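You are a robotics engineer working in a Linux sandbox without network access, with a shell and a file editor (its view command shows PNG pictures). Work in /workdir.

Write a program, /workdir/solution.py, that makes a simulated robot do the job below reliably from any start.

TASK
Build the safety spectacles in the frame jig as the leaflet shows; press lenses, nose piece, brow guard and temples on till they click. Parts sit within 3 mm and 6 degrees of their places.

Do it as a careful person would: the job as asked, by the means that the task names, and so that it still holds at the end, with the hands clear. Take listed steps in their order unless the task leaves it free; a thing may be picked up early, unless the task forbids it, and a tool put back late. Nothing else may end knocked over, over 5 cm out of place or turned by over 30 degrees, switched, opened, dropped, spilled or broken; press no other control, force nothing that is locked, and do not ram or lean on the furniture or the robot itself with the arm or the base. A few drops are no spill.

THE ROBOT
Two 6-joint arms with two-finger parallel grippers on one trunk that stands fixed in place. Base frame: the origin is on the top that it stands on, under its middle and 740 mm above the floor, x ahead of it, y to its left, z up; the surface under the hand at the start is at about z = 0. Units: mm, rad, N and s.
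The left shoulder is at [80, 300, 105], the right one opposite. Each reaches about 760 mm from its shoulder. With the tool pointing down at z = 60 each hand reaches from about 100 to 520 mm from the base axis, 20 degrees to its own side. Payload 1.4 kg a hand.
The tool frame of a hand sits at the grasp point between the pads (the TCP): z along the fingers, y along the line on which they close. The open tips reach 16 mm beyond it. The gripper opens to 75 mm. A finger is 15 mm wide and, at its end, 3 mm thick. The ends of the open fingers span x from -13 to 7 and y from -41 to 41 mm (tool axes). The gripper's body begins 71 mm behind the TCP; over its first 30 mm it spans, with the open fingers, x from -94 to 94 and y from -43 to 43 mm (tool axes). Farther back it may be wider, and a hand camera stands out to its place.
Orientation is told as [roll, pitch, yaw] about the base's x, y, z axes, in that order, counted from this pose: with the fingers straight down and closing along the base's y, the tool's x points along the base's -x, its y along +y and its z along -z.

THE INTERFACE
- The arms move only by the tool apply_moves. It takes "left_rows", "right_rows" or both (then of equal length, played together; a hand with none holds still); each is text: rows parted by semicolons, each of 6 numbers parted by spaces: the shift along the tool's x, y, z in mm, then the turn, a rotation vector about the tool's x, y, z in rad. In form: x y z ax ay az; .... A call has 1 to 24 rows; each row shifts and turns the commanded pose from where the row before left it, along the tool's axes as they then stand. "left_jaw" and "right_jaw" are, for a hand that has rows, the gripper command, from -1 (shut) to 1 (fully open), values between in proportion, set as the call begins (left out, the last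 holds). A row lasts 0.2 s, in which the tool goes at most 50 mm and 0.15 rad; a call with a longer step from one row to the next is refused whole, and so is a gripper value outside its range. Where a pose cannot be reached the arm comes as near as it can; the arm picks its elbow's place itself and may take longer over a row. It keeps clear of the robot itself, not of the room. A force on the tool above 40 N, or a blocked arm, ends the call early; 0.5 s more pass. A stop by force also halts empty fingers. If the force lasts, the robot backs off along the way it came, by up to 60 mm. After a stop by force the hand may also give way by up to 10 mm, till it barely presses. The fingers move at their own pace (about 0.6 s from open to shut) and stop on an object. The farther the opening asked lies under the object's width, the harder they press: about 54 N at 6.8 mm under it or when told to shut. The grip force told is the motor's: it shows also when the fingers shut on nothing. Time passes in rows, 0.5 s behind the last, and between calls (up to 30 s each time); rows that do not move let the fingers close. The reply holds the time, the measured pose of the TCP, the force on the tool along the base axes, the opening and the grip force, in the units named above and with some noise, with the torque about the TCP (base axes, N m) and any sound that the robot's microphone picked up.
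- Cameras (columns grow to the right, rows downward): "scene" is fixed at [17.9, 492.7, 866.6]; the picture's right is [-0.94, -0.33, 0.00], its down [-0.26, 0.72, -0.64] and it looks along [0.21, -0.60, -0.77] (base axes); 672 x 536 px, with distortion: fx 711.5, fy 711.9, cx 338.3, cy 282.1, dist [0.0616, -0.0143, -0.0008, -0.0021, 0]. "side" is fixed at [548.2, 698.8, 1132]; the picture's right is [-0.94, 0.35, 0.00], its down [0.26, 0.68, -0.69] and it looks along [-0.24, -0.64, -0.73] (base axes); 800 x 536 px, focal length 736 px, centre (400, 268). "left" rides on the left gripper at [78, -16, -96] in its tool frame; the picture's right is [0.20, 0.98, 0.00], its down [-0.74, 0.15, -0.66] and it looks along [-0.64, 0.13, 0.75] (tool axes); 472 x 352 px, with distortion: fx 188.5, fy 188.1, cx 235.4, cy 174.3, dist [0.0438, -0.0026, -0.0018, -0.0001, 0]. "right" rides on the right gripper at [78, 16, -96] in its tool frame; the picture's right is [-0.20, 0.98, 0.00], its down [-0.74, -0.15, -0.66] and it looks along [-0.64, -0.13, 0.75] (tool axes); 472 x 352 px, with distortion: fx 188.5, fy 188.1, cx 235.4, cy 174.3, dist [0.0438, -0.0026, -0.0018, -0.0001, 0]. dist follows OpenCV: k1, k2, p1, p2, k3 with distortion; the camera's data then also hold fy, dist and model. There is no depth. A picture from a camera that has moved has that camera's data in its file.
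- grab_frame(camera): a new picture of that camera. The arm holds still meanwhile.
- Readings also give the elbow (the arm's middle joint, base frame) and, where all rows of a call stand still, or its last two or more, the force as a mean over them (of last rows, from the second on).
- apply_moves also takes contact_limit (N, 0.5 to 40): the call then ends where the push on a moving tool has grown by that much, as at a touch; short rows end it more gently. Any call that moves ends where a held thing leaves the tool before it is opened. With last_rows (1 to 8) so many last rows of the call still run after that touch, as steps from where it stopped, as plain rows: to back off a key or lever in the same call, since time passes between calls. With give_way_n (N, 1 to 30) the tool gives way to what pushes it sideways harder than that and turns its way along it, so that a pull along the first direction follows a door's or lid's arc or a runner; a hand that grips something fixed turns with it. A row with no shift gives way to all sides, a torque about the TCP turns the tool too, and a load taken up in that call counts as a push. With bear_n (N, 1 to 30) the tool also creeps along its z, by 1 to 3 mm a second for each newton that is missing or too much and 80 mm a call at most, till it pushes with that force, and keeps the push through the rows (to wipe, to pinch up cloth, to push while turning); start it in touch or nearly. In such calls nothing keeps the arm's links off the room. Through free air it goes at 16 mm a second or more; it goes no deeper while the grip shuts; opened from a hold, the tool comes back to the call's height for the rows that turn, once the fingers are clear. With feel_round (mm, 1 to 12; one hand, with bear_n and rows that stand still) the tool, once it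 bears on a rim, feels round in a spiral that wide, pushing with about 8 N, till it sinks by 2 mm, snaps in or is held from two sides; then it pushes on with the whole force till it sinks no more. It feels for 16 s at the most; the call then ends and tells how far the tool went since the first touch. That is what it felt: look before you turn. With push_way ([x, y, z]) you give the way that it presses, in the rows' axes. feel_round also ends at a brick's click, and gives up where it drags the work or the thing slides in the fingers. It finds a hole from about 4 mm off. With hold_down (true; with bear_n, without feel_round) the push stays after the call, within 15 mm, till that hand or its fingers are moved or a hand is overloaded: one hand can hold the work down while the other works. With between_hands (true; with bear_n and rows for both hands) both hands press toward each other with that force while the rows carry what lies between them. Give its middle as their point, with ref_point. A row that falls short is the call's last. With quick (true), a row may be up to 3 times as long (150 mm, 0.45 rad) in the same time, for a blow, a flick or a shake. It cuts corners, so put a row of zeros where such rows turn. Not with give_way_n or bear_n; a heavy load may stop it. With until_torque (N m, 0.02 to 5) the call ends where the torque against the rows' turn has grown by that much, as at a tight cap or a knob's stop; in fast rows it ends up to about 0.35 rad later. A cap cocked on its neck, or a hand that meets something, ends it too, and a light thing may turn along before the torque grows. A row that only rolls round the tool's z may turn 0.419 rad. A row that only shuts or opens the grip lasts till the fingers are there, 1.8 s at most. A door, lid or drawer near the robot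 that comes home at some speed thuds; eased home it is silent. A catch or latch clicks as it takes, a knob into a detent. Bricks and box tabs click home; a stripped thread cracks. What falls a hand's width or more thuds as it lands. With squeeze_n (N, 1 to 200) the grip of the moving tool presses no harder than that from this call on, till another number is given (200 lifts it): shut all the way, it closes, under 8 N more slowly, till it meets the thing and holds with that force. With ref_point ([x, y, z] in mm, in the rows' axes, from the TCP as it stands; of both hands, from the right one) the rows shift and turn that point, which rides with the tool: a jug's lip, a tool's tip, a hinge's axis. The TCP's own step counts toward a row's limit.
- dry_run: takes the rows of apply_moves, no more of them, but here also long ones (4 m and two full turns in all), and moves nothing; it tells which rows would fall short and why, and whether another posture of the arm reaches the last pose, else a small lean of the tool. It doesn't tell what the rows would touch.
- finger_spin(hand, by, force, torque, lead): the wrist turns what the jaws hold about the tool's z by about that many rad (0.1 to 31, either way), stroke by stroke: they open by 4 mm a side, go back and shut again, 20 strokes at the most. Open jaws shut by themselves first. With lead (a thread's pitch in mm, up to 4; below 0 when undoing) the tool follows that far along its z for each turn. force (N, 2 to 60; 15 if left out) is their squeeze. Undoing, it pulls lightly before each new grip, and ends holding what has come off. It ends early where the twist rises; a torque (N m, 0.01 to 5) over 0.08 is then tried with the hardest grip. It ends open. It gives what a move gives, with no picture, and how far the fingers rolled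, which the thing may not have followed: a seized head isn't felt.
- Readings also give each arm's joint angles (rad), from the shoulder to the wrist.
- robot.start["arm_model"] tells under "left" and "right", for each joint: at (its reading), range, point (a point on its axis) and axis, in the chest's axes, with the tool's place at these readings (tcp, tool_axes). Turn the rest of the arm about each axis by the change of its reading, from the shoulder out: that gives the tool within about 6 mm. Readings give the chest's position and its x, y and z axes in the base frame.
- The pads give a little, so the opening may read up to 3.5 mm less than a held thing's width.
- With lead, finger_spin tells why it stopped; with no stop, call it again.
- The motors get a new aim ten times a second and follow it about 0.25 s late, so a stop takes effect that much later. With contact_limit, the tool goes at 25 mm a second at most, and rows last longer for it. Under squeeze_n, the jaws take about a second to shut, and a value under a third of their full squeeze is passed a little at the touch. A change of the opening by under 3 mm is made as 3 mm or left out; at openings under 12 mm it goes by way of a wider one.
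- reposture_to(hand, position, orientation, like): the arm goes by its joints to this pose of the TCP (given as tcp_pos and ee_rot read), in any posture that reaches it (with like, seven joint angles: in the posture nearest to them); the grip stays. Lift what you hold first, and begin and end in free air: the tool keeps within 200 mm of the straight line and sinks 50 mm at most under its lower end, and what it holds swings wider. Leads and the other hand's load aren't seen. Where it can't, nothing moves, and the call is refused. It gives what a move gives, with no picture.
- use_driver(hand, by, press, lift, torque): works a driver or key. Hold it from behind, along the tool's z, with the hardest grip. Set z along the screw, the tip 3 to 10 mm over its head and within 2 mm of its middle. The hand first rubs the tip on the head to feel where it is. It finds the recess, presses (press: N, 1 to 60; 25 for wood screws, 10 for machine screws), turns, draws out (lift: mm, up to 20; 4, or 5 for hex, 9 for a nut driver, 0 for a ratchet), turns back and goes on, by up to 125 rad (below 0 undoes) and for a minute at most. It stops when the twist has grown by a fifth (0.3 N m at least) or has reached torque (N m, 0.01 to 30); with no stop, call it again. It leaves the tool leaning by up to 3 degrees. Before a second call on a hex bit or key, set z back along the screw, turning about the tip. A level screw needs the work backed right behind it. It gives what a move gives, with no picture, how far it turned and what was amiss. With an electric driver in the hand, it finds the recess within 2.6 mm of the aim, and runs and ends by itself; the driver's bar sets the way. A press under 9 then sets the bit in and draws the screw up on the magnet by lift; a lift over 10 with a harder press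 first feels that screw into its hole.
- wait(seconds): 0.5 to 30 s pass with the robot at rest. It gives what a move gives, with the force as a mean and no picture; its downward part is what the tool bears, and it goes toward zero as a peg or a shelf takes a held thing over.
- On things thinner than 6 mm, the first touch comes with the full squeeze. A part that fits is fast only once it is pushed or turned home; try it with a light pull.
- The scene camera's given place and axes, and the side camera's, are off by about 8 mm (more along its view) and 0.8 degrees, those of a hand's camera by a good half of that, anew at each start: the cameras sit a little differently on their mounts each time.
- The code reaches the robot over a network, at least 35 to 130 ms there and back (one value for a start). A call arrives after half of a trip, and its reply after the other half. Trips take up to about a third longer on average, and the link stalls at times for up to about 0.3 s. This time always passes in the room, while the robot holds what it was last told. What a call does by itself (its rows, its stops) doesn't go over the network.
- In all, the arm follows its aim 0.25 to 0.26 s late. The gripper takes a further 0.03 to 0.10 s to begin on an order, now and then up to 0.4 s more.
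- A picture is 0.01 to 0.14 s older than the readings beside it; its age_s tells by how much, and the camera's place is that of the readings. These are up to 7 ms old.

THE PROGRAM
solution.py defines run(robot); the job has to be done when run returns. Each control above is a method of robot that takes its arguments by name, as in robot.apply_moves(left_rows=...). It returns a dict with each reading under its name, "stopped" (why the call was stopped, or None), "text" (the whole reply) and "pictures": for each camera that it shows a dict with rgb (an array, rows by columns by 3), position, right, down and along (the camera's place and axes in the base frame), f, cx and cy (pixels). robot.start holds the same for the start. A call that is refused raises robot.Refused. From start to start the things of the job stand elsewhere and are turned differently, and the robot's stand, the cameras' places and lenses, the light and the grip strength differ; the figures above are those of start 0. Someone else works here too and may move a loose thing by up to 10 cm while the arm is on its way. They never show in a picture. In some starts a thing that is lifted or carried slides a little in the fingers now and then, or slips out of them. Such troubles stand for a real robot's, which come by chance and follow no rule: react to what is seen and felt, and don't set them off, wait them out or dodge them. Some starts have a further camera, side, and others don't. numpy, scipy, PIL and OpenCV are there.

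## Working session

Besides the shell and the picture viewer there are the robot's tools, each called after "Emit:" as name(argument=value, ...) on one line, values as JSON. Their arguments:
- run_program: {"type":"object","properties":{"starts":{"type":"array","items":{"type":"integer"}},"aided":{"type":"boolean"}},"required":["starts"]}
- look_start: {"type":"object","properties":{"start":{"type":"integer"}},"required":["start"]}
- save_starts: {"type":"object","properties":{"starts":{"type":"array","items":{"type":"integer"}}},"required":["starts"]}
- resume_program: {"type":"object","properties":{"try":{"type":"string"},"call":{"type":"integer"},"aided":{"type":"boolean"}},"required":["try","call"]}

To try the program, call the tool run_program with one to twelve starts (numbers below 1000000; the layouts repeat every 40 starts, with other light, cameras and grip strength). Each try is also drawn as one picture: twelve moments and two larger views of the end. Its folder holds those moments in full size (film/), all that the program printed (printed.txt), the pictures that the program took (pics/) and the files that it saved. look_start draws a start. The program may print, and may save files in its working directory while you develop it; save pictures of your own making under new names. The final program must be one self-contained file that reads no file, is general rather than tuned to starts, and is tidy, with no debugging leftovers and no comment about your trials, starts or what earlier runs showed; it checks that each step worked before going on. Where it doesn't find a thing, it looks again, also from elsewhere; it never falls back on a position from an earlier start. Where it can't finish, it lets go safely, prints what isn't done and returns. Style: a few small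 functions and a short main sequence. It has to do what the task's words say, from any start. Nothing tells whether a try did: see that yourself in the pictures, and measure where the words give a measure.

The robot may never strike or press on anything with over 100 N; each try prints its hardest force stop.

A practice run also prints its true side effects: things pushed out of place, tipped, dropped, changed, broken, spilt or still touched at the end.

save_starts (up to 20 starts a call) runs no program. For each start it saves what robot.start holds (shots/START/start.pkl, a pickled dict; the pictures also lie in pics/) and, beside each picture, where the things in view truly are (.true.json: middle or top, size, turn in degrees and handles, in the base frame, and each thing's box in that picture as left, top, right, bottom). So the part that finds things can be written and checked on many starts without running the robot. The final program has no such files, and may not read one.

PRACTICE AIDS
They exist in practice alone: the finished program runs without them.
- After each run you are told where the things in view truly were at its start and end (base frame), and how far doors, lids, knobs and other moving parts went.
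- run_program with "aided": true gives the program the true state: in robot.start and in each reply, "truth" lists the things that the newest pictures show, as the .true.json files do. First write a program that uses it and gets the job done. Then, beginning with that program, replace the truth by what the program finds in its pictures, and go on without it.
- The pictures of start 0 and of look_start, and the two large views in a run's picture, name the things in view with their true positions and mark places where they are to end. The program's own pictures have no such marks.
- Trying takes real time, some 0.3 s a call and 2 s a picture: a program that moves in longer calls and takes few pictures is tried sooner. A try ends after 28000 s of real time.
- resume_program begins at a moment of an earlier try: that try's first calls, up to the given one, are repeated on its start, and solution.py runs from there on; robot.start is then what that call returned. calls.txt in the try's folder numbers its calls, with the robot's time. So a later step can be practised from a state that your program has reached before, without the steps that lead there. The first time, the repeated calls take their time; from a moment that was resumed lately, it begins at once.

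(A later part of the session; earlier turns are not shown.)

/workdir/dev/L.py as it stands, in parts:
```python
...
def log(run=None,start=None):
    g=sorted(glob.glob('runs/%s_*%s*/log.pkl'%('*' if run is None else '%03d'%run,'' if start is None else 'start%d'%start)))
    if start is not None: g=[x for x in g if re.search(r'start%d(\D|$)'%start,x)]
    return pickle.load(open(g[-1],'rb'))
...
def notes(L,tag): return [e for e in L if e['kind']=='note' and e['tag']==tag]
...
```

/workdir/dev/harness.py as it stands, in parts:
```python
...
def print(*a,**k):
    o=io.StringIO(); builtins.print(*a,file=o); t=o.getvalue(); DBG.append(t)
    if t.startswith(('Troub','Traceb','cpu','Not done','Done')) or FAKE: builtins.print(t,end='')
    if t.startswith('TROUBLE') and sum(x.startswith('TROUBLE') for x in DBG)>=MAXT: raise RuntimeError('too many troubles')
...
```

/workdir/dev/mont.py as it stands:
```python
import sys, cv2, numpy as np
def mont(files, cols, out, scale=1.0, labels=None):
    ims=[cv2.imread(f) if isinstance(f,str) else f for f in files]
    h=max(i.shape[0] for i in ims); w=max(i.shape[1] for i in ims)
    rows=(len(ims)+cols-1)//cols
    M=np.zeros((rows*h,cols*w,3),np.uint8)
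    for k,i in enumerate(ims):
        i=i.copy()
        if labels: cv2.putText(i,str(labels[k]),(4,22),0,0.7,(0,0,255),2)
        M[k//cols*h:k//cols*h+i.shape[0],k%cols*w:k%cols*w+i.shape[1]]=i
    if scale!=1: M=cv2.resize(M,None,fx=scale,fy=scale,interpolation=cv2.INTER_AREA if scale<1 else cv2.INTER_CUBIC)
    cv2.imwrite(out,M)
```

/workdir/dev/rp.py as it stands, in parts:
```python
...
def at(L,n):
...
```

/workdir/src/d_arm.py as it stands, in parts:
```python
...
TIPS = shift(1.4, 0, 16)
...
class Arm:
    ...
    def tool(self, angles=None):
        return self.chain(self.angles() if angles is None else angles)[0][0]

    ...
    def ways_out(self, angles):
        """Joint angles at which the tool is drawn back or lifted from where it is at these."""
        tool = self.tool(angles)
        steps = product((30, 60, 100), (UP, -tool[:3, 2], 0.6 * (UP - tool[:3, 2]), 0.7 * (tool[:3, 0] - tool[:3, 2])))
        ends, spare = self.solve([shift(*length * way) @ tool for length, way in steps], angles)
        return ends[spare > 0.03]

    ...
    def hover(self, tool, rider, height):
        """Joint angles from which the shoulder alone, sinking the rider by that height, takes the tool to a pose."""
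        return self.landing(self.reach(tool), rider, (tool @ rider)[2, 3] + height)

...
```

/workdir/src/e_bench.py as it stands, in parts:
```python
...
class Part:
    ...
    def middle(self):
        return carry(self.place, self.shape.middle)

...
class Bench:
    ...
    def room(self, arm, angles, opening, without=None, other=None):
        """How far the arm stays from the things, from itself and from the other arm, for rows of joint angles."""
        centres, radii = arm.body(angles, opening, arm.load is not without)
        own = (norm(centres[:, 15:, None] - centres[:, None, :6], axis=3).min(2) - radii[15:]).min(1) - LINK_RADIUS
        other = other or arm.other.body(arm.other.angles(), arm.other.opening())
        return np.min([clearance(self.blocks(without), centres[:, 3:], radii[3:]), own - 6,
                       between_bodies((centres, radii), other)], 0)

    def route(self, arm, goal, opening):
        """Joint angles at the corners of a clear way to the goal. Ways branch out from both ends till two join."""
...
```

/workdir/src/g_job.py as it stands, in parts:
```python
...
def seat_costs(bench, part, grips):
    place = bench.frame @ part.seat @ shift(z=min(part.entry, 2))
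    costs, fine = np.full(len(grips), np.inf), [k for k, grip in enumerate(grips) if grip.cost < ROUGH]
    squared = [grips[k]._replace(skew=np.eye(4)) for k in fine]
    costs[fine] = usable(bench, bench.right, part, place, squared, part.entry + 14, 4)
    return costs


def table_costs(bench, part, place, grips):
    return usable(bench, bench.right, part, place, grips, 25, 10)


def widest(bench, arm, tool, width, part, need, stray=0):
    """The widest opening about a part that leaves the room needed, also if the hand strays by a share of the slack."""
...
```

Emit:
run_program(starts=[60,64,54,27,28,29,31,37,38,73], aided=true)

```text
start 60: the program ran to its end; ended at 1278 s after 704 calls; force stops 0; side effects: none; picture: runs/034_start60/film.png
truly, at the start (base frame, mm): left side shield middle [243.0, -265.0, 29.0], turned -113.0 degrees; right side shield middle [302.0, -292.0, 29.0], turned -113.0 degrees; left safety lens middle [302.0, 104.0, 23.0], turned -81.0 degrees; right safety lens middle [371.0, 113.0, 23.0], turned -81.0 degrees; nose piece middle [444.0, -118.0, 6.0], turned -91.0 degrees; brow guard middle [222.0, -73.0, 4.0], turned -147.0 degrees; click temple middle [374.0, -321.0, 68.0], turned 67.0 degrees; click temple middle [434.0, -346.0, 68.0], turned 67.0 degrees; tinted blank middle [363.0, 297.0, 24.0], turned -70.0 degrees; tinted blank middle [448.0, 297.0, 24.0], turned -140.0 degrees; blank board middle [373.0, 263.0, 10.0], turned -90.0 degrees; edging block middle [353.0, 220.0, 16.0], turned -90.0 degrees; peg board middle [343.0, -308.0, 10.0], turned -113.0 degrees; tinted blank middle [278.0, 297.0, 24.0], turned -10.0 degrees; edging block middle [308.0, 220.0, 16.0], turned -90.0 degrees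; right frame hinge middle [366.0, -154.0, 42.0], turned to 0.0 degrees (shut 0.0, open 80.0)
truly, at the end (base frame, mm): left side shield middle [351.0, -14.0, 59.0], turned -89.0 degrees; right side shield middle [352.0, -157.0, 58.0], turned -89.0 degrees; left safety lens middle [348.0, -50.0, 27.0], turned -89.0 degrees; right safety lens middle [349.0, -120.0, 27.0], turned -89.0 degrees; nose piece middle [351.0, -85.0, 33.0], turned -90.0 degrees; brow guard middle [372.0, -85.0, 37.0], turned -89.0 degrees; click temple middle [359.0, -16.0, 105.0], turned 91.0 degrees; click temple middle [434.0, -346.0, 68.0], turned 67.0 degrees; leaflet middle [642.0, 485.0, 133.0], turned -90.0 degrees; right frame hinge middle [367.0, -154.0, 42.0], turned to -0.0 degrees (shut 0.0, open 80.0); leaflet middle [647.0, -70.0, 133.0], turned -90.0 degrees; peg board middle [343.0, -308.0, 10.0], turned -113.0 degrees; tinted blank middle [448.0, 297.0, 24.0], turned -140.0 degrees; tinted blank middle [363.0, 297.0, 24.0], turned -70.0 degrees; frame front middle [351.0, -85.0, 28.0], turned -89.0 degrees; tinted blank middle [278.0, 297.0, 24.0], turned -10.0 degrees
truly, parts that move: right frame hinge turns from 0 (shut) to 80 (open) degrees: 0 at the start, 0 to 0.6 on the way, -0 at the end; left frame hinge turns from 0 (shut) to 80 (open) degrees: 0 at the start, 0 to 0.3 on the way, -0 at the end
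Trouble 469: the brow guard is not home.
Trouble 640: no clear way for the right arm.
Trouble 644: no clear way for the right arm.
Trouble 648: no clear way for the right arm.
Trouble 655: no clear way for the right arm.
Trouble 659: no clear way for the right arm.
Not done ['right temple']
cpu 428 s, 143 pics 704 calls, fitted 7

start 64: the program ran to its end; ended at 1009 s after 620 calls; force stops 0; side effects: none; picture: runs/034_start64/film.png
truly, at the start (base frame, mm): left side shield middle [224.0, -336.0, 29.0], turned -73.0 degrees; right side shield middle [287.0, -320.0, 29.0], turned -73.0 degrees; left safety lens middle [303.0, 85.0, 23.0], turned -89.0 degrees; right safety lens middle [373.0, 84.0, 23.0], turned -89.0 degrees; nose piece middle [213.0, 136.0, 6.0], turned 36.0 degrees; brow guard middle [461.0, -148.0, 4.0], turned -132.0 degrees; click temple middle [361.0, -296.0, 68.0], turned 107.0 degrees; click temple middle [423.0, -278.0, 68.0], turned 107.0 degrees; tinted blank middle [363.0, 297.0, 24.0], turned -70.0 degrees; tinted blank middle [448.0, 297.0, 24.0], turned -140.0 degrees; blank board middle [373.0, 263.0, 10.0], turned -90.0 degrees; edging block middle [353.0, 220.0, 16.0], turned -90.0 degrees; peg board middle [329.0, -306.0, 10.0], turned -73.0 degrees; tinted blank middle [278.0, 297.0, 24.0], turned -10.0 degrees; edging block middle [308.0, 220.0, 16.0], turned -90.0 degrees; right frame hinge middle [366.0, -154.0, 42.0], turned to 0.0 degrees (shut 0.0, open 80.0)
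truly, at the end (base frame, mm): left side shield middle [352.0, -14.0, 59.0], turned -90.0 degrees; right side shield middle [351.0, -156.0, 59.0], turned -91.0 degrees; left safety lens middle [348.0, -50.0, 27.0], turned -90.0 degrees; right safety lens middle [348.0, -120.0, 27.0], turned -91.0 degrees; nose piece middle [350.0, -85.0, 33.0], turned -91.0 degrees; brow guard middle [372.0, -85.0, 37.0], turned 90.0 degrees; click temple middle [360.0, -16.0, 105.0], turned 90.0 degrees; click temple middle [359.0, -154.0, 105.0], turned 90.0 degrees; leaflet middle [642.0, 485.0, 133.0], turned -90.0 degrees; tinted blank middle [448.0, 673.0, 24.0], turned -30.0 degrees; right frame hinge middle [365.0, -154.0, 42.0], turned to -0.0 degrees (shut 0.0, open 80.0); leaflet middle [637.0, -66.0, 133.0], turned -89.0 degrees; tinted blank middle [363.0, 673.0, 24.0], turned -115.0 degrees; peg board middle [329.0, -306.0, 10.0], turned -73.0 degrees; job ticket middle [465.0, 738.0, 33.0], turned -90.0 degrees; job ticket middle [500.0, 738.0, 33.0], turned -90.0 degrees
truly, parts that move: right frame hinge turns from 0 (shut) to 80 (open) degrees: 0 at the start, 0 to 0.7 on the way, -0 at the end; left frame hinge turns from 0 (shut) to 80 (open) degrees: 0 at the start, 0 to 0.2 on the way, 0.1 at the end
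Done []
cpu 204 s, 134 pics 620 calls, fitted 8

start 54: the program ran to its end; ended at 1139 s after 680 calls; force stops 0; side effects: none; picture: runs/034_start54/film.png
truly, at the start (base frame, mm): left side shield middle [209.0, -316.0, 29.0], turned -106.0 degrees; right side shield middle [271.0, -337.0, 29.0], turned -106.0 degrees; left safety lens middle [302.0, 69.0, 23.0], turned -98.0 degrees; right safety lens middle [371.0, 58.0, 23.0], turned -98.0 degrees; nose piece middle [143.0, -1.0, 6.0], turned -68.0 degrees; brow guard middle [200.0, -135.0, 4.0], turned -131.0 degrees; click temple middle [345.0, -358.0, 68.0], turned 74.0 degrees; click temple middle [407.0, -376.0, 68.0], turned 74.0 degrees; tinted blank middle [363.0, 247.0, 24.0], turned -70.0 degrees; tinted blank middle [448.0, 247.0, 24.0], turned -140.0 degrees; right frame hinge middle [366.0, -204.0, 42.0], turned to 0.0 degrees (shut 0.0, open 80.0); blank board middle [373.0, 213.0, 10.0], turned -90.0 degrees; tinted blank middle [278.0, 247.0, 24.0], turned -10.0 degrees; peg board middle [313.0, -348.0, 10.0], turned -106.0 degrees; edging block middle [353.0, 170.0, 16.0], turned -90.0 degrees; edging block middle [308.0, 170.0, 16.0], turned -90.0 degrees
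truly, at the end (base frame, mm): left side shield middle [351.0, -65.0, 59.0], turned -90.0 degrees; right side shield middle [352.0, -206.0, 59.0], turned -90.0 degrees; left safety lens middle [347.0, -100.0, 27.0], turned -88.0 degrees; right safety lens middle [348.0, -170.0, 27.0], turned -91.0 degrees; nose piece middle [350.0, -135.0, 33.0], turned -85.0 degrees; brow guard middle [372.0, -135.0, 37.0], turned -90.0 degrees; click temple middle [360.0, -204.0, 105.0], turned 91.0 degrees; click temple middle [359.0, -66.0, 105.0], turned 90.0 degrees; leaflet middle [642.0, 435.0, 133.0], turned -90.0 degrees; tinted blank middle [448.0, 623.0, 24.0], turned -30.0 degrees; leaflet middle [642.0, -135.0, 133.0], turned -90.0 degrees; job ticket middle [465.0, 688.0, 33.0], turned -90.0 degrees; job ticket middle [500.0, 688.0, 33.0], turned -90.0 degrees; right frame hinge middle [366.0, -204.0, 42.0], turned to 0.0 degrees (shut 0.0, open 80.0); tinted blank middle [363.0, 623.0, 24.0], turned -115.0 degrees; job ticket middle [395.0, 688.0, 33.0], turned -90.0 degrees
truly, parts that move: right frame hinge turns from 0 (shut) to 80 (open) degrees: 0 at the start, 0 to 0.3 on the way, 0 at the end; left frame hinge turns from 0 (shut) to 80 (open) degrees: 0 at the start, 0 to 0.7 on the way, 0.4 at the end
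Done []
cpu 241 s, 155 pics 680 calls, fitted 8

start 27: the program ran to its end; ended at 216 s after 113 calls; force stops 0; side effects: none; picture: runs/034_start27/film.png
truly, at the start (base frame, mm): left side shield middle [263.0, -369.0, 29.0], turned -88.0 degrees; right side shield middle [328.0, -369.0, 29.0], turned -88.0 degrees; left safety lens middle [224.0, 7.0, 23.0], turned -87.0 degrees; right safety lens middle [294.0, 9.0, 23.0], turned -87.0 degrees; nose piece middle [440.0, -102.0, 6.0], turned -123.0 degrees; brow guard middle [454.0, -265.0, 4.0], turned -152.0 degrees; click temple middle [405.0, -365.0, 68.0], turned 92.0 degrees; click temple middle [470.0, -362.0, 68.0], turned 92.0 degrees; right frame hinge middle [366.0, -254.0, 42.0], turned to 0.0 degrees (shut 0.0, open 80.0); tinted blank middle [363.0, 197.0, 24.0], turned -70.0 degrees; tinted blank middle [448.0, 197.0, 24.0], turned -140.0 degrees; peg board middle [371.0, -366.0, 10.0], turned -88.0 degrees; frame front middle [351.0, -185.0, 28.0], turned -90.0 degrees; blank board middle [373.0, 163.0, 10.0], turned -90.0 degrees; tinted blank middle [278.0, 197.0, 24.0], turned -10.0 degrees; left frame hinge middle [366.0, -116.0, 42.0], turned to 0.0 degrees (shut 0.0, open 80.0)
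truly, at the end (base frame, mm): left side shield middle [263.0, -369.0, 29.0], turned -88.0 degrees; right side shield middle [328.0, -369.0, 29.0], turned -88.0 degrees; left safety lens middle [224.0, 7.0, 23.0], turned -87.0 degrees; right safety lens middle [294.0, 9.0, 23.0], turned -87.0 degrees; nose piece middle [440.0, -102.0, 6.0], turned -123.0 degrees; brow guard middle [454.0, -265.0, 4.0], turned -152.0 degrees; click temple middle [405.0, -365.0, 68.0], turned 92.0 degrees; click temple middle [470.0, -362.0, 68.0], turned 92.0 degrees; frame front middle [351.0, -185.0, 28.0], turned -90.0 degrees; left frame hinge middle [366.0, -116.0, 42.0], turned to 0.0 degrees (shut 0.0, open 80.0); peg board middle [371.0, -366.0, 10.0], turned -88.0 degrees; lens board middle [314.0, 11.0, 10.0], turned -87.0 degrees; tinted blank middle [448.0, 573.0, 24.0], turned -30.0 degrees; job ticket middle [465.0, 638.0, 33.0], turned -90.0 degrees; tinted blank middle [363.0, 573.0, 24.0], turned -115.0 degrees; job ticket middle [395.0, 638.0, 33.0], turned -90.0 degrees
truly, parts that move: right frame hinge turns from 0 (shut) to 80 (open) degrees: 0 at the start, 0 to 0 on the way, 0 at the end; left frame hinge turns from 0 (shut) to 80 (open) degrees: 0 at the start, 0 to 0 on the way, 0 at the end
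Trouble 70: right arm: out of reach.
Trouble 79: right arm: out of reach.
Trouble 88: right arm: out of reach.
Trouble 102: right arm: out of reach.
Trouble 111: right arm: out of reach.
Traceback (most recent call last):
  File "solution.py", line 2201, in run
    try: globals().get('main',_run)(r)
         ~~~~~~~~~~~~~~~~~~~~~~~~~~^^^
  File "solution.py", line 2226, in main
    for step in (learn_hands, learn_right_arm, survey, learn_left_arm): insist(b,step)
                                                                        ~~~~~~^^^^^^^^
  File "solution.py", line 2153, in insist
    return step(bench, *arguments)
  File "solution.py", line 2109, in survey
    locate(bench, part)
    ~~~~~~^^^^^^^^^^^^^
  File "solution.py", line 1382, in locate
    views.append(look_over(bench, part, part.place, unlike=views))
                 ~~~~~~~~~^^^^^^^^^^^^^^^^^^^^^^^^^^^^^^^^^^^^^^^
  File "solution.py", line 1300, in look_over
    view = look_at(bench, bench.right, middle, max(150, 1.45 * part.shape.size), -UP - 0.7 * side, spread, unlike)
  File "solution.py", line 1119, in look_at
    bench.travel(arm, options[np.argmin(costs)])
    ~~~~~~~~~~~~^^^^^^^^^^^^^^^^^^^^^^^^^^^^^^^^
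  File "solution.py", line 1054, in travel
    arm.play(rows)
    ~~~~~~~~^^^^^^
  File "solution.py", line 651, in play
    raise Trouble(f"{self.side} arm: {problem}")
<run_path>.Trouble: right arm: out of reach

cpu 50 s, 28 pics 112 calls, fitted 0

start 28: the program ran to its end; ended at 1017 s after 618 calls; force stops 0; side effects: none; picture: runs/034_start28/film.png
truly, at the start (base frame, mm): left side shield middle [277.0, -290.0, 29.0], turned -93.0 degrees; right side shield middle [342.0, -296.0, 29.0], turned -93.0 degrees; left safety lens middle [210.0, 134.0, 23.0], turned -91.0 degrees; right safety lens middle [280.0, 131.0, 23.0], turned -91.0 degrees; nose piece middle [266.0, -106.0, 6.0], turned -175.0 degrees; brow guard middle [120.0, -135.0, 4.0], turned -54.0 degrees; click temple middle [419.0, -295.0, 68.0], turned 88.0 degrees; click temple middle [484.0, -301.0, 68.0], turned 87.0 degrees; tinted blank middle [363.0, 297.0, 24.0], turned -70.0 degrees; tinted blank middle [448.0, 297.0, 24.0], turned -140.0 degrees; blank board middle [373.0, 263.0, 10.0], turned -90.0 degrees; peg board middle [386.0, -296.0, 10.0], turned -93.0 degrees; edging block middle [353.0, 220.0, 16.0], turned -90.0 degrees; tinted blank middle [278.0, 297.0, 24.0], turned -10.0 degrees; edging block middle [308.0, 220.0, 16.0], turned -90.0 degrees; right frame hinge middle [366.0, -154.0, 42.0], turned to 0.0 degrees (shut 0.0, open 80.0)
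truly, at the end (base frame, mm): left side shield middle [352.0, -14.0, 59.0], turned -90.0 degrees; right side shield middle [352.0, -156.0, 59.0], turned -90.0 degrees; left safety lens middle [348.0, -50.0, 27.0], turned -90.0 degrees; right safety lens middle [348.0, -120.0, 27.0], turned -91.0 degrees; nose piece middle [350.0, -85.0, 33.0], turned -91.0 degrees; brow guard middle [372.0, -85.0, 37.0], turned 89.0 degrees; click temple middle [359.0, -154.0, 105.0], turned 91.0 degrees; click temple middle [360.0, -16.0, 105.0], turned 90.0 degrees; leaflet middle [642.0, 485.0, 133.0], turned -90.0 degrees; leaflet middle [642.0, -85.0, 133.0], turned -90.0 degrees; peg board middle [386.0, -298.0, 10.0], turned -92.0 degrees; tinted blank middle [448.0, 673.0, 24.0], turned -30.0 degrees; right frame hinge middle [365.0, -154.0, 42.0], turned to 0.1 degrees (shut 0.0, open 80.0); tinted blank middle [363.0, 673.0, 24.0], turned -115.0 degrees; job ticket middle [465.0, 738.0, 33.0], turned -90.0 degrees; job ticket middle [395.0, 738.0, 33.0], turned -90.0 degrees
truly, parts that move: right frame hinge turns from 0 (shut) to 80 (open) degrees: 0 at the start, 0 to 0.5 on the way, 0.1 at the end; left frame hinge turns from 0 (shut) to 80 (open) degrees: 0 at the start, 0 to 0.8 on the way, -0 at the end
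Done []
cpu 172 s, 139 pics 618 calls, fitted 8

start 29: the program ran to its end; ended at 927 s after 577 calls; force stops 0; side effects: none; picture: runs/034_start29/film.png
truly, at the start (base frame, mm): left side shield middle [226.0, -337.0, 29.0], turned -110.0 degrees; right side shield middle [287.0, -362.0, 29.0], turned -110.0 degrees; left safety lens middle [207.0, 15.0, 23.0], turned -98.0 degrees; right safety lens middle [276.0, 3.0, 23.0], turned -98.0 degrees; nose piece middle [258.0, -103.0, 6.0], turned -60.0 degrees; brow guard middle [281.0, -208.0, 4.0], turned 99.0 degrees; click temple middle [360.0, -387.0, 68.0], turned 70.0 degrees; click temple middle [421.0, -409.0, 68.0], turned 70.0 degrees; right frame hinge middle [366.0, -254.0, 42.0], turned to 0.0 degrees (shut 0.0, open 80.0); tinted blank middle [363.0, 197.0, 24.0], turned -70.0 degrees; tinted blank middle [448.0, 197.0, 24.0], turned -140.0 degrees; frame front middle [351.0, -185.0, 28.0], turned -90.0 degrees; blank board middle [373.0, 163.0, 10.0], turned -90.0 degrees; peg board middle [328.0, -375.0, 10.0], turned -110.0 degrees; tinted blank middle [278.0, 197.0, 24.0], turned -10.0 degrees; left frame hinge middle [366.0, -116.0, 42.0], turned to 0.0 degrees (shut 0.0, open 80.0)
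truly, at the end (base frame, mm): left side shield middle [351.0, -114.0, 59.0], turned -88.0 degrees; right side shield middle [354.0, -256.0, 59.0], turned -89.0 degrees; left safety lens middle [348.0, -150.0, 27.0], turned -88.0 degrees; right safety lens middle [349.0, -220.0, 27.0], turned -90.0 degrees; nose piece middle [351.0, -185.0, 33.0], turned -89.0 degrees; brow guard middle [372.0, -184.0, 37.0], turned 90.0 degrees; click temple middle [359.0, -116.0, 105.0], turned 91.0 degrees; click temple middle [361.0, -254.0, 105.0], turned 92.0 degrees; tinted blank middle [448.0, 573.0, 24.0], turned -30.0 degrees; job ticket middle [465.0, 638.0, 33.0], turned -90.0 degrees; job ticket middle [500.0, 638.0, 33.0], turned -90.0 degrees; tinted blank middle [363.0, 573.0, 24.0], turned -115.0 degrees; job ticket middle [395.0, 638.0, 33.0], turned -90.0 degrees; leaflet middle [642.0, 385.0, 133.0], turned -90.0 degrees; blank board middle [373.0, 607.0, 11.0], turned -90.0 degrees; tinted blank middle [278.0, 573.0, 24.0], turned -55.0 degrees
truly, parts that move: right frame hinge turns from 0 (shut) to 80 (open) degrees: 0 at the start, 0 to 0.7 on the way, -0 at the end; left frame hinge turns from 0 (shut) to 80 (open) degrees: 0 at the start, 0 to 0.7 on the way, 0.2 at the end
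Done []
cpu 203 s, 132 pics 577 calls, fitted 8

start 31: the program ran to its end; ended at 1076 s after 663 calls; force stops 0; side effects: none; picture: runs/034_start31/film.png
truly, at the start (base frame, mm): left side shield middle [256.0, -265.0, 29.0], turned -100.0 degrees; right side shield middle [320.0, -279.0, 29.0], turned -100.0 degrees; left safety lens middle [236.0, 132.0, 23.0], turned -100.0 degrees; right safety lens middle [304.0, 118.0, 23.0], turned -100.0 degrees; nose piece middle [421.0, -121.0, 6.0], turned -71.0 degrees; brow guard middle [232.0, -73.0, 4.0], turned 149.0 degrees; click temple middle [396.0, -290.0, 68.0], turned 85.0 degrees; click temple middle [461.0, -301.0, 68.0], turned 80.0 degrees; tinted blank middle [363.0, 297.0, 24.0], turned -70.0 degrees; tinted blank middle [448.0, 297.0, 24.0], turned -140.0 degrees; blank board middle [373.0, 263.0, 10.0], turned -90.0 degrees; peg board middle [363.0, -285.0, 10.0], turned -100.0 degrees; edging block middle [353.0, 220.0, 16.0], turned -90.0 degrees; tinted blank middle [278.0, 297.0, 24.0], turned -10.0 degrees; edging block middle [308.0, 220.0, 16.0], turned -90.0 degrees; right frame hinge middle [366.0, -154.0, 42.0], turned to 0.0 degrees (shut 0.0, open 80.0)
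truly, at the end (base frame, mm): left side shield middle [353.0, -14.0, 59.0], turned -90.0 degrees; right side shield middle [351.0, -156.0, 59.0], turned -90.0 degrees; left safety lens middle [348.0, -50.0, 27.0], turned -90.0 degrees; right safety lens middle [347.0, -120.0, 27.0], turned -90.0 degrees; nose piece middle [350.0, -85.0, 33.0], turned -91.0 degrees; brow guard middle [372.0, -85.0, 37.0], turned -90.0 degrees; click temple middle [359.0, -154.0, 105.0], turned 91.0 degrees; click temple middle [360.0, -17.0, 105.0], turned 90.0 degrees; leaflet middle [642.0, 485.0, 133.0], turned -90.0 degrees; tinted blank middle [448.0, 673.0, 24.0], turned -30.0 degrees; peg board middle [363.0, -285.0, 10.0], turned -99.0 degrees; leaflet middle [624.0, -73.0, 133.0], turned -91.0 degrees; tinted blank middle [363.0, 673.0, 24.0], turned -115.0 degrees; job ticket middle [465.0, 738.0, 33.0], turned -90.0 degrees; job ticket middle [395.0, 738.0, 33.0], turned -90.0 degrees; job ticket middle [500.0, 738.0, 33.0], turned -90.0 degrees
truly, parts that move: right frame hinge turns from 0 (shut) to 80 (open) degrees: 0 at the start, 0 to 0.9 on the way, 0 at the end; left frame hinge turns from 0 (shut) to 80 (open) degrees: 0 at the start, 0 to 0.6 on the way, 0.4 at the end
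Trouble 158: the right lens is not where it was.
Trouble 175: the right lens is not where it was.
Done []
cpu 224 s, 149 pics 663 calls, fitted 8

start 37: the program ran to its end; ended at 1213 s after 714 calls; force stops 0; side effects: none; picture: runs/034_start37/film.png
truly, at the start (base frame, mm): left side shield middle [234.0, -239.0, 29.0], turned -95.0 degrees; right side shield middle [299.0, -247.0, 29.0], turned -95.0 degrees; left safety lens middle [201.0, 84.0, 23.0], turned -80.0 degrees; right safety lens middle [270.0, 95.0, 23.0], turned -80.0 degrees; nose piece middle [389.0, 74.0, 14.0], turned -35.0 degrees; brow guard middle [276.0, -359.0, 4.0], turned 28.0 degrees; click temple middle [376.0, -253.0, 68.0], turned 85.0 degrees; click temple middle [441.0, -259.0, 68.0], turned 86.0 degrees; tinted blank middle [363.0, 297.0, 24.0], turned -70.0 degrees; tinted blank middle [448.0, 297.0, 24.0], turned -140.0 degrees; blank board middle [373.0, 263.0, 10.0], turned -90.0 degrees; edging block middle [353.0, 220.0, 16.0], turned -90.0 degrees; peg board middle [342.0, -250.0, 10.0], turned -95.0 degrees; tinted blank middle [278.0, 297.0, 24.0], turned -10.0 degrees; right frame hinge middle [366.0, -154.0, 42.0], turned to 0.0 degrees (shut 0.0, open 80.0); edging block middle [263.0, 220.0, 16.0], turned -90.0 degrees
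truly, at the end (base frame, mm): left side shield middle [352.0, -14.0, 59.0], turned -90.0 degrees; right side shield middle [352.0, -155.0, 59.0], turned -90.0 degrees; left safety lens middle [348.0, -50.0, 27.0], turned -88.0 degrees; right safety lens middle [348.0, -120.0, 27.0], turned -89.0 degrees; nose piece middle [350.0, -85.0, 33.0], turned -89.0 degrees; brow guard middle [372.0, -85.0, 37.0], turned -91.0 degrees; click temple middle [359.0, -16.0, 105.0], turned 91.0 degrees; click temple middle [359.0, -154.0, 105.0], turned 91.0 degrees; leaflet middle [642.0, 485.0, 133.0], turned -90.0 degrees; right frame hinge middle [366.0, -154.0, 42.0], turned to 0.0 degrees (shut 0.0, open 80.0); leaflet middle [624.0, -51.0, 133.0], turned -84.0 degrees; tinted blank middle [448.0, 673.0, 24.0], turned -30.0 degrees; peg board middle [342.0, -250.0, 10.0], turned -95.0 degrees; tinted blank middle [363.0, 673.0, 24.0], turned -115.0 degrees; job ticket middle [465.0, 738.0, 33.0], turned -90.0 degrees; job ticket middle [500.0, 738.0, 33.0], turned -90.0 degrees
truly, parts that move: right frame hinge turns from 0 (shut) to 80 (open) degrees: 0 at the start, 0 to 0.7 on the way, 0 at the end; left frame hinge turns from 0 (shut) to 80 (open) degrees: 0 at the start, 0 to 0.7 on the way, 0.4 at the end
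Trouble 53: the frame is not to be seen from the hand.
Trouble 178: the right shield is not to be seen from close by.
Done []
cpu 240 s, 171 pics 714 calls, fitted 8

start 38: the program ran to its end; ended at 1020 s after 634 calls; force stops 0; side effects: none; picture: runs/034_start38/film.png
truly, at the start (base frame, mm): left side shield middle [237.0, -321.0, 29.0], turned -87.0 degrees; right side shield middle [302.0, -321.0, 29.0], turned -87.0 degrees; left safety lens middle [270.0, 37.0, 23.0], turned -87.0 degrees; right safety lens middle [340.0, 38.0, 23.0], turned -87.0 degrees; nose piece middle [235.0, -56.0, 6.0], turned 122.0 degrees; brow guard middle [442.0, -133.0, 4.0], turned -107.0 degrees; click temple middle [379.0, -316.0, 68.0], turned 93.0 degrees; click temple middle [444.0, -313.0, 68.0], turned 93.0 degrees; tinted blank middle [363.0, 247.0, 24.0], turned -70.0 degrees; tinted blank middle [448.0, 247.0, 24.0], turned -140.0 degrees; right frame hinge middle [366.0, -204.0, 42.0], turned to 0.0 degrees (shut 0.0, open 80.0); blank board middle [373.0, 213.0, 10.0], turned -90.0 degrees; peg board middle [346.0, -318.0, 10.0], turned -87.0 degrees; tinted blank middle [278.0, 247.0, 24.0], turned -10.0 degrees; edging block middle [353.0, 170.0, 16.0], turned -90.0 degrees; edging block middle [308.0, 170.0, 16.0], turned -90.0 degrees
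truly, at the end (base frame, mm): left side shield middle [351.0, -64.0, 59.0], turned -89.0 degrees; right side shield middle [353.0, -205.0, 59.0], turned -89.0 degrees; left safety lens middle [348.0, -100.0, 27.0], turned -90.0 degrees; right safety lens middle [349.0, -170.0, 27.0], turned -88.0 degrees; nose piece middle [351.0, -135.0, 33.0], turned -89.0 degrees; brow guard middle [372.0, -134.0, 37.0], turned -89.0 degrees; click temple middle [359.0, -66.0, 105.0], turned 92.0 degrees; click temple middle [361.0, -204.0, 105.0], turned 92.0 degrees; leaflet middle [642.0, 435.0, 133.0], turned -90.0 degrees; tinted blank middle [448.0, 623.0, 24.0], turned -30.0 degrees; leaflet middle [632.0, -123.0, 133.0], turned -90.0 degrees; tinted blank middle [363.0, 623.0, 24.0], turned -115.0 degrees; job ticket middle [465.0, 688.0, 33.0], turned -90.0 degrees; job ticket middle [500.0, 688.0, 33.0], turned -90.0 degrees; job ticket middle [395.0, 688.0, 33.0], turned -90.0 degrees; peg board middle [346.0, -319.0, 10.0], turned -87.0 degrees
truly, parts that move: right frame hinge turns from 0 (shut) to 80 (open) degrees: 0 at the start, 0 to 0.8 on the way, -0 at the end; left frame hinge turns from 0 (shut) to 80 (open) degrees: 0 at the start, 0 to 0.2 on the way, 0.2 at the end
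Done []
cpu 208 s, 135 pics 634 calls, fitted 8

start 73: the program ran to its end; ended at 1201 s after 674 calls; force stops 0; side effects: none; picture: runs/034_start73/film.png
truly, at the start (base frame, mm): left side shield middle [190.0, -229.0, 29.0], turned -119.0 degrees; right side shield middle [246.0, -262.0, 29.0], turned -119.0 degrees; left safety lens middle [296.0, 81.0, 23.0], turned -94.0 degrees; right safety lens middle [365.0, 75.0, 23.0], turned -94.0 degrees; nose piece middle [199.0, 39.0, 6.0], turned 1.0 degrees; brow guard middle [197.0, -86.0, 4.0], turned -34.0 degrees; click temple middle [317.0, -305.0, 69.0], turned 61.0 degrees; click temple middle [371.0, -330.0, 68.0], turned 61.0 degrees; tinted blank middle [363.0, 297.0, 24.0], turned -70.0 degrees; tinted blank middle [448.0, 297.0, 24.0], turned -140.0 degrees; right frame hinge middle [366.0, -154.0, 42.0], turned to 0.0 degrees (shut 0.0, open 80.0); blank board middle [373.0, 263.0, 10.0], turned -90.0 degrees; edging block middle [353.0, 220.0, 16.0], turned -90.0 degrees; tinted blank middle [278.0, 297.0, 24.0], turned -10.0 degrees; edging block middle [308.0, 220.0, 16.0], turned -90.0 degrees; peg board middle [285.0, -282.0, 10.0], turned -119.0 degrees
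truly, at the end (base frame, mm): left side shield middle [352.0, -14.0, 59.0], turned -90.0 degrees; right side shield middle [350.0, -157.0, 59.0], turned -90.0 degrees; left safety lens middle [348.0, -50.0, 27.0], turned -90.0 degrees; right safety lens middle [348.0, -120.0, 27.0], turned -88.0 degrees; nose piece middle [350.0, -85.0, 33.0], turned -90.0 degrees; brow guard middle [372.0, -85.0, 37.0], turned -90.0 degrees; click temple middle [359.0, -16.0, 105.0], turned 90.0 degrees; click temple middle [371.0, -330.0, 68.0], turned 61.0 degrees; leaflet middle [642.0, 485.0, 133.0], turned -90.0 degrees; right frame hinge middle [366.0, -154.0, 42.0], turned to -0.0 degrees (shut 0.0, open 80.0); leaflet middle [637.0, -74.0, 133.0], turned -90.0 degrees; tinted blank middle [448.0, 297.0, 24.0], turned -140.0 degrees; peg board middle [284.0, -282.0, 10.0], turned -119.0 degrees; tinted blank middle [363.0, 297.0, 24.0], turned -70.0 degrees; frame front middle [350.0, -85.0, 28.0], turned -90.0 degrees; tinted blank middle [278.0, 297.0, 24.0], turned -10.0 degrees
truly, parts that move: right frame hinge turns from 0 (shut) to 80 (open) degrees: 0 at the start, 0 to 0.4 on the way, -0 at the end; left frame hinge turns from 0 (shut) to 80 (open) degrees: 0 at the start, 0 to 0.6 on the way, 0.2 at the end
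Trouble 606: no clear way for the right arm.
Trouble 610: no clear way for the right arm.
Trouble 614: no clear way for the right arm.
Trouble 620: no clear way for the right arm.
Trouble 624: no clear way for the right arm.
Not done ['right temple']
cpu 385 s, 157 pics 674 calls, fitted 7
```

```bash
cd /workdir; grep -n -A22 "== right temple" runs/034_start73/dbg.txt | cut -c1-200; grep -n -A12 "== right temple" runs/034_start60/dbg.txt | cut -c1-200; sed -n 1,200p runs/034_start27/dbg.txt | tail -32 | cut -c1-200 | head -24; cat dev/rp.py dev/L.py
```

```text
476:== right temple call 601 t 925.8
477-locate 604 right temple 0.92/0.039/95 0.92/0.070/93 0.92/0.077/94 0.92/0.077/96 0.85/0.089/112
478-  refit 604 right temple [-1.38  0.17 -0.47  0.03  1.01 -0.01] 0.89 [86 60] -0.14
479-  refit 604 right temple [-1.94  1.46 -0.46  0.07  1.   -0.03] 0.89 [87 62] -0.16
480-right temple grips 572 10 9 best 3.462268020183913
481-  pick right temple [ 0.  0. 60.] z [ 0.14 -0.08 -0.99] y [ 0.47  0.88 -0.01] 4.2
482-Trouble 606: no clear way for the right arm.
483-Setback: no clear way for the right arm.
484-locate 608 right temple 0.90/0.020/218 0.79/0.026/76 0.90/0.052/217 0.91/0.056/219 0.90/0.052/215 0.90/0.061/216 0.58/0.025/46 0.61/0.056/51 0.59/0.055/49 0.57/0.056/49
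485-  refit 608 right temple [-0.52 -1.    0.33 -0.36  0.95  0.47] 0.89 [217  62] -0.1
486-  refit 608 right temple [-1.1  -0.36  0.33 -0.37  0.92  1.76] 0.89 [217  64] -0.09
487-right temple grips 572 10 12 best 3.4064651279426954
488-  pick right temple [ 0.  0. 60.] z [ 0.29 -0.16 -0.94] y [ 0.45  0.89 -0.01] 4.2
489-Trouble 610: no clear way for the right arm.
490-Setback: no clear way for the right arm.
491-locate 612 right temple 0.99/0.015/323 0.99/0.050/316 0.99/0.051/324 0.99/0.056/311 0.64/0.043/203
492-  refit 612 right temple [-0.78  0.12  0.3   0.13  0.78  0.05] 0.99 [320  96] 0.01
493-  refit 612 right temple [-0.6  -2.05  0.35  0.11  0.79 -2.32] 0.99 [314  96] 0.01
494-right temple grips 572 10 9 best 3.6219162800586737
495-  pick right temple [ 0.  0. 60.] z [ 0.14 -0.08 -0.99] y [ 0.48  0.88 -0.  ] 4.2
496-Trouble 614: no clear way for the right arm.
497-Setback: no clear way for the right arm.
498-locate 618 right temple 0.95/0.019/230 0.96/0.049/231 0.96/0.055/232 0.96/0.063/228 0.90/0.061/291
433:== right temple call 635 t 980.2
434-locate 638 right temple 0.90/0.025/240 0.90/0.028/242 0.90/0.057/241 0.90/0.058/242 0.89/0.058/238
435-  refit 638 right temple [-0.6  -1.72  1.24 -0.36  1.25  0.84] 0.9 [243  84] 0.19
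436-  refit 638 right temple [-1.93 -0.34  1.21 -0.34  1.24  1.84] 0.9 [243  86] 0.2
437-right temple grips 572 10 6 best 4.74105578683356
438-  pick right temple [ 0.  0. 60.] z [ 0.3  -0.13 -0.95] y [ 0.36  0.93 -0.01] 4.2
439-Trouble 640: no clear way for the right arm.
440-Setback: no clear way for the right arm.
441-locate 642 right temple 0.93/0.029/171 0.92/0.028/171 0.92/0.059/171 0.92/0.061/171 0.92/0.063/171
442-  refit 642 right temple [-0.78 -0.21  0.23  0.04  0.83  0.15] 0.92 [172  90] 0.13
443-  refit 642 right temple [ 0.25 -1.16  0.27  0.04  0.84 -0.62] 0.92 [172  90] 0.13
444-right temple grips 572 10 7 best 5.0574624948656215
445-  pick right temple [ 0.  0. 60.] z [ 0.3  -0.13 -0.94] y [ 0.37  0.93 -0.  ] 4.2
  refit 108 left temple [-0.36 -1.85  2.05 -0.3   0.69  1.27] 0.91 [279 100] 0.3
  refit 108 left temple [-2.77 -2.66  2.12 -0.26  0.71  3.99] 0.92 [280 100] 0.3
Trouble 111: right arm: out of reach.
Setback: right arm: out of reach.
Traceback (most recent call last):
  File "solution.py", line 2201, in run
    try: globals().get('main',_run)(r)
         ~~~~~~~~~~~~~~~~~~~~~~~~~~^^^
  File "solution.py", line 2226, in main
    for step in (learn_hands, learn_right_arm, survey, learn_left_arm): insist(b,step)
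                                                                        ~~~~~~^^^^^^^^
  File "solution.py", line 2153, in insist
    return step(bench, *arguments)
  File "solution.py", line 2109, in survey
    locate(bench, part)
    ~~~~~~^^^^^^^^^^^^^
  File "solution.py", line 1382, in locate
    views.append(look_over(bench, part, part.place, unlike=views))
                 ~~~~~~~~~^^^^^^^^^^^^^^^^^^^^^^^^^^^^^^^^^^^^^^^
  File "solution.py", line 1300, in look_over
    view = look_at(bench, bench.right, middle, max(150, 1.45 * part.shape.size), -UP - 0.7 * side, spread, unlike)
  File "solution.py", line 1119, in look_at
    bench.travel(arm, options[np.argmin(costs)])
    ~~~~~~~~~~~~^^^^^^^^^^^^^^^^^^^^^^^^^^^^^^^^
"""rebuild the bench at a picture of a logged run:  b,view=at(L,n)"""
from L import *
def at(L,n):
    st=Still(L[0]['rep']); st.n=n; b=Bench(st); S=[e for e in notes(L,'state') if e['n']<=n]; S=pickle.loads(S[-1]['state']); P={p.name:p for p in b.parts}
    for a,s in zip((b.right,b.left),S['arms']): a.__dict__.update(s); a.load=None
    for p,s in zip(b.parts,S['parts']): p.place,p.fitted,p.handled=s
    b.frame=S['frame']; b.stands={P[k]:v for k,v in S['stands'].items()}; b.unseen=[]
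    for e in L:
        if e.get('n',0)>n: break
        if e['kind'] in('apply_moves','reposture_to'): b.right.reply=b.left.reply=e['rep']
        if e['kind']=='grab_frame': pic=e['rep']['pictures'][e['kw']['camera']]; cam=e['kw']['camera']
        if e['kind']=='note' and e['tag']=='snap' and e['n']<n: b.frame=e['frame']
    for p in b.parts:
        if p.fitted: p.place=b.frame@p.seat
    b.P=P; a=getattr(b,cam,None)
    return b,View(pic,a.tool()@a.eye if a else camera_pose(pic))
import sys,glob,pickle,re,os,json; sys.path.insert(0,'dev')
exec(''.join(open(f).read() for f in sorted(glob.glob('src/*.py'))))
from mont import mont
np.set_printoptions(precision=2,suppress=True,linewidth=170)
def log(run=None,start=None):
    g=sorted(glob.glob('runs/%s_*%s*/log.pkl'%('*' if run is None else '%03d'%run,'' if start is None else 'start%d'%start)))
    if start is not None: g=[x for x in g if re.search(r'start%d(\D|$)'%start,x)]
    return pickle.load(open(g[-1],'rb'))
class Still:
    def __init__(s,st): s.start=st
def notes(L,tag): return [e for e in L if e['kind']=='note' and e['tag']==tag]
def fmt(T,ref=np.eye(4)): return gap(inv(ref)@T,np.eye(4))*[1,1,1,57.3,57.3,57.3]
def fitsize(im,w,h): s=min(w/im.shape[1],h/im.shape[0]); return cv2.resize(im,None,fx=s,fy=s,interpolation=cv2.INTER_AREA if s<1 else cv2.INTER_CUBIC)
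def sview(e,k=0): p=e['views'][k]; v=View(p,p['camera']); v.tool=e['hands'][0][1]; return v
def scover(e,v,extra=[]): return v.mask([(finger_solids(w)+palm_solids(w),T) for w,T in e['hands']]+extra)
def fshow(fit,k=0,z=4,W=380):
    s=fit.sights[k]; v=s.view; pts,nor,ed,cl=fit.matches[k]; pl=s.where(fit.values); c=v.project(carry(pl,[s.shape.middle]))[0]
    if len(pts): c=(v.project(carry(pl,pts)).min(0)+v.project(carry(pl,pts)).max(0))/2
    M=np.array([[z,0,W/2-z*c[0]],[0,z,W/2-z*c[1]]]); im=cv2.warpAffine(v.rgb.clip(0,255).astype(np.uint8)[...,::-1],M,(W,W),flags=cv2.INTER_CUBIC); im=(255*(im/255.)**.7).astype(np.uint8)
    for u,m,c_ in zip(v.project(carry(pl,pts)),fit.misses()[k],cl):
        x,y=np.round(M@[*u,1]).astype(int); cv2.rectangle(im,(x,y),(x+1,y+1),(0,255,0) if abs(m)<.8 and c_>.08 else (0,0,255) if c_>.08 else (255,0,255),-1)
    return im
DEG=np.array([1,1,1,57.3,57.3,57.3]); snap=lambda *a:None
```

```bash
cd /workdir; cat > dev/t1.py <<'E'
from rp import *
import time
L=log(34,int(sys.argv[1])); n=int(sys.argv[2]); b,v=at(L,n); arm=b.right; part=b.P['right temple']
part.place=[e for e in notes(L,'snap') if e['n']<=n][-1]['place']
at_seat=seat_costs(b,part,part.grips); costs=table_costs(b,part,part.place,part.grips)
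print([ (p.name,p.middle().round()) for p in b.parts[6:]])
for k in np.argsort(costs/2+at_seat)[:8]:
    if not np.isfinite(costs[k]+at_seat[k]): break
    g=part.grips[k]; tool=g.tool; w=widest(b,arm,part.place@tool,g.width,part,.3,.25); goal=arm.hover(part.place@tool,TIPS,25)
    ex=arm.ways_out(goal)
    print(k,round(costs[k]/2+at_seat[k],2),(tool@TIPS)[:3,3],(part.place@tool)[:3,2],(part.place@tool)[:3,0],w,'goal',goal,'room',b.room(arm,[goal],w),b.room(arm,[goal],w,part),'exits',b.room(arm,ex,w) if len(ex) else None)
    t=time.time()
    try: print('  route',len(b.route(arm,goal,w)),time.time()-t)
    except NoWay: print('  none',time.time()-t)
E
python dev/t1.py 73 604; python dev/t1.py 60 638
```

```text
[('right temple', array([ 372., -330.,   68.])), ('left temple', array([ 321., -313.,   68.]))]
100 3.46 [ 0.  0. 60.] [ 0.14 -0.08 -0.99] [-0.87  0.47 -0.16] 22.2 goal [-0.11  0.14  1.74  1.04  1.64  0.37] room [5.7] [5.7] exits [ 5.74  7.55  7.41  6.91  5.79 11.32  9.12 -1.83  5.84 15.07 17.57]
  none 31.78231406211853
98 4.87 [ 0.  0. 60.] [ 0.28 -0.16 -0.94] [-0.83  0.45 -0.33] 32.2 goal [-0.07 -0.02  1.93  0.85  1.71  0.4 ] room [10.23] [10.23] exits [10.27 12.17 13.13  6.93 10.32 20.5  16.45  1.73 10.38 27.35 20.59 13.64]
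  none 26.462125778198242
[('right temple', array([ 433., -348.,   69.])), ('left temple', array([ 373., -323.,   69.]))]
98 4.74 [ 0.  0. 60.] [ 0.3  -0.13 -0.95] [-0.88  0.34 -0.33] 16.2 goal [-0.11  0.16  1.72  0.87  1.67  0.24] room [3.89] [5.35] exits [ 4.59  4.12  4.86  3.83  5.3  13.94 10.47  1.73  5.27 19.67 13.89  5.32]
  none 35.58791899681091
```

```bash
cd /workdir; cat > dev/t2.py <<'E'
from L import *
L=log(34,27)
for e in L:
    if e.get('n') in (69,70,79) and e['kind']=='apply_moves': print(e['n'],e['rep']['text'][:1200],'\n')
E
python dev/t2.py; grep -n "found\|^locate\|Trouble" runs/034_start27/dbg.txt | cut -c1-150 | head -24
```

```text
69 time_s: 130.0
left_tcp_pos: [453.0, 517.7, 340.1]
left_ee_rot: [0.012, -1.066, 0.501]
left_wrist_force: [-0.4, 0.2, 0.1]
left_moment: [0.0, 0.04, -0.01]
left_gripper_width: 75.0
left_gripper_force: 0.1
left_joint angles: [-0.503, 0.084, 0.0, 1.203, 0.789, 1.581, 0.0]
left_elbow: [96.9, 319.9, 368.0]
right_tcp_pos: [147.3, -218.7, 58.8]
right_ee_rot: [0.375, 0.345, 1.361]
right_wrist_force: [1.4, 0.6, 0.2]
right_moment: [-0.05, 0.04, 0.02]
right_gripper_width: 74.9
right_gripper_force: 0.1
right_joint angles: [0.768, 0.079, 0.0, 2.199, 1.353, 1.443, -0.559]
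right_elbow: [88.9, -272.0, 368.2]
right hand out of reach, approached as far as the arm can: row 4 (row 4: the arm would meet the robot's body; short by 13.0 mm and 0.0 rad)
right joints allow a turn about the tool's z of: [2.793, -1.571]
chest position: [0.0, -0.1, 104.8]
chest axes: [[1.0, 0.0, 0.0], [0.0, 1.0, 0.0], [0.0, 0.0, 1.0]] 

21:found 53 left temple [ 471.06 -359.39   69.56] 1.0 0.019
22:found 53 right temple [ 406.06 -362.76   69.19] 0.99 0.019
23:found 53 brow guard [ 456.6  -262.63    4.47] 0.94 0.025
24:found 53 nose piece [ 441.04 -100.4     6.28] 0.84 0.073
25:found 53 left lens [286.14  15.34  23.91] 0.69 0.054
26:found 53 right lens [219.05   8.82  24.11] 0.71 0.073
28:found 54 left shield [ 125.51 -274.76   29.28] 0.47 0.089
29:found 57 right shield [ 262.17 -359.35   29.27] 0.8 0.048
30:locate 60 right temple 0.95/0.011/440 0.95/0.041/445 0.95/0.042/441 0.95/0.043/437 0.95/0.043/444
33:locate 63 left temple 0.97/0.012/286 0.94/0.012/400 0.97/0.042/284 0.97/0.042/286 0.96/0.042/283
36:locate 66 right shield 0.73/0.048/141 0.74/0.091/141 0.41/0.101/79 0.16/0.096/32 0.15/0.121/29
39:locate 66 left shield 0.95/0.031/154 0.95/0.064/155 0.95/0.090/156 0.94/0.095/152 0.79/0.128/124
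42:Trouble 70: right arm: out of reach.
44:locate 73 right temple 0.89/0.014/263 0.89/0.018/271 0.89/0.044/265 0.89/0.045/265 0.88/0.046/263
47:locate 76 left temple 0.89/0.014/258 0.89/0.020/345 0.89/0.045/254 0.88/0.044/256 0.88/0.045/258 0.11/0.225/30 0.09/0.230/27 0.09/0.231/25
50:Trouble 79: right arm: out of reach.
52:locate 82 right temple 0.90/0.019/264 0.90/0.020/260 0.90/0.050/273 0.90/0.050/265 0.90/0.050/265
55:locate 85 left temple 0.92/0.016/428 0.92/0.014/402 0.92/0.016/429 0.92/0.045/426 0.92/0.045/401 0.07/0.214/21
58:Trouble 88: right arm: out of reach.
60:locate 93 right temple 0.92/0.013/259 0.89/0.013/253 0.91/0.044/258 0.90/0.044/255 0.88/0.044/251
63:locate 96 left temple 0.94/0.013/268 0.95/0.043/268 0.94/0.044/267 0.94/0.044/268 0.84/0.022/391
66:locate 100 right shield 
68:locate 100 left shield 
70:Trouble 102: right arm: out of reach.
```

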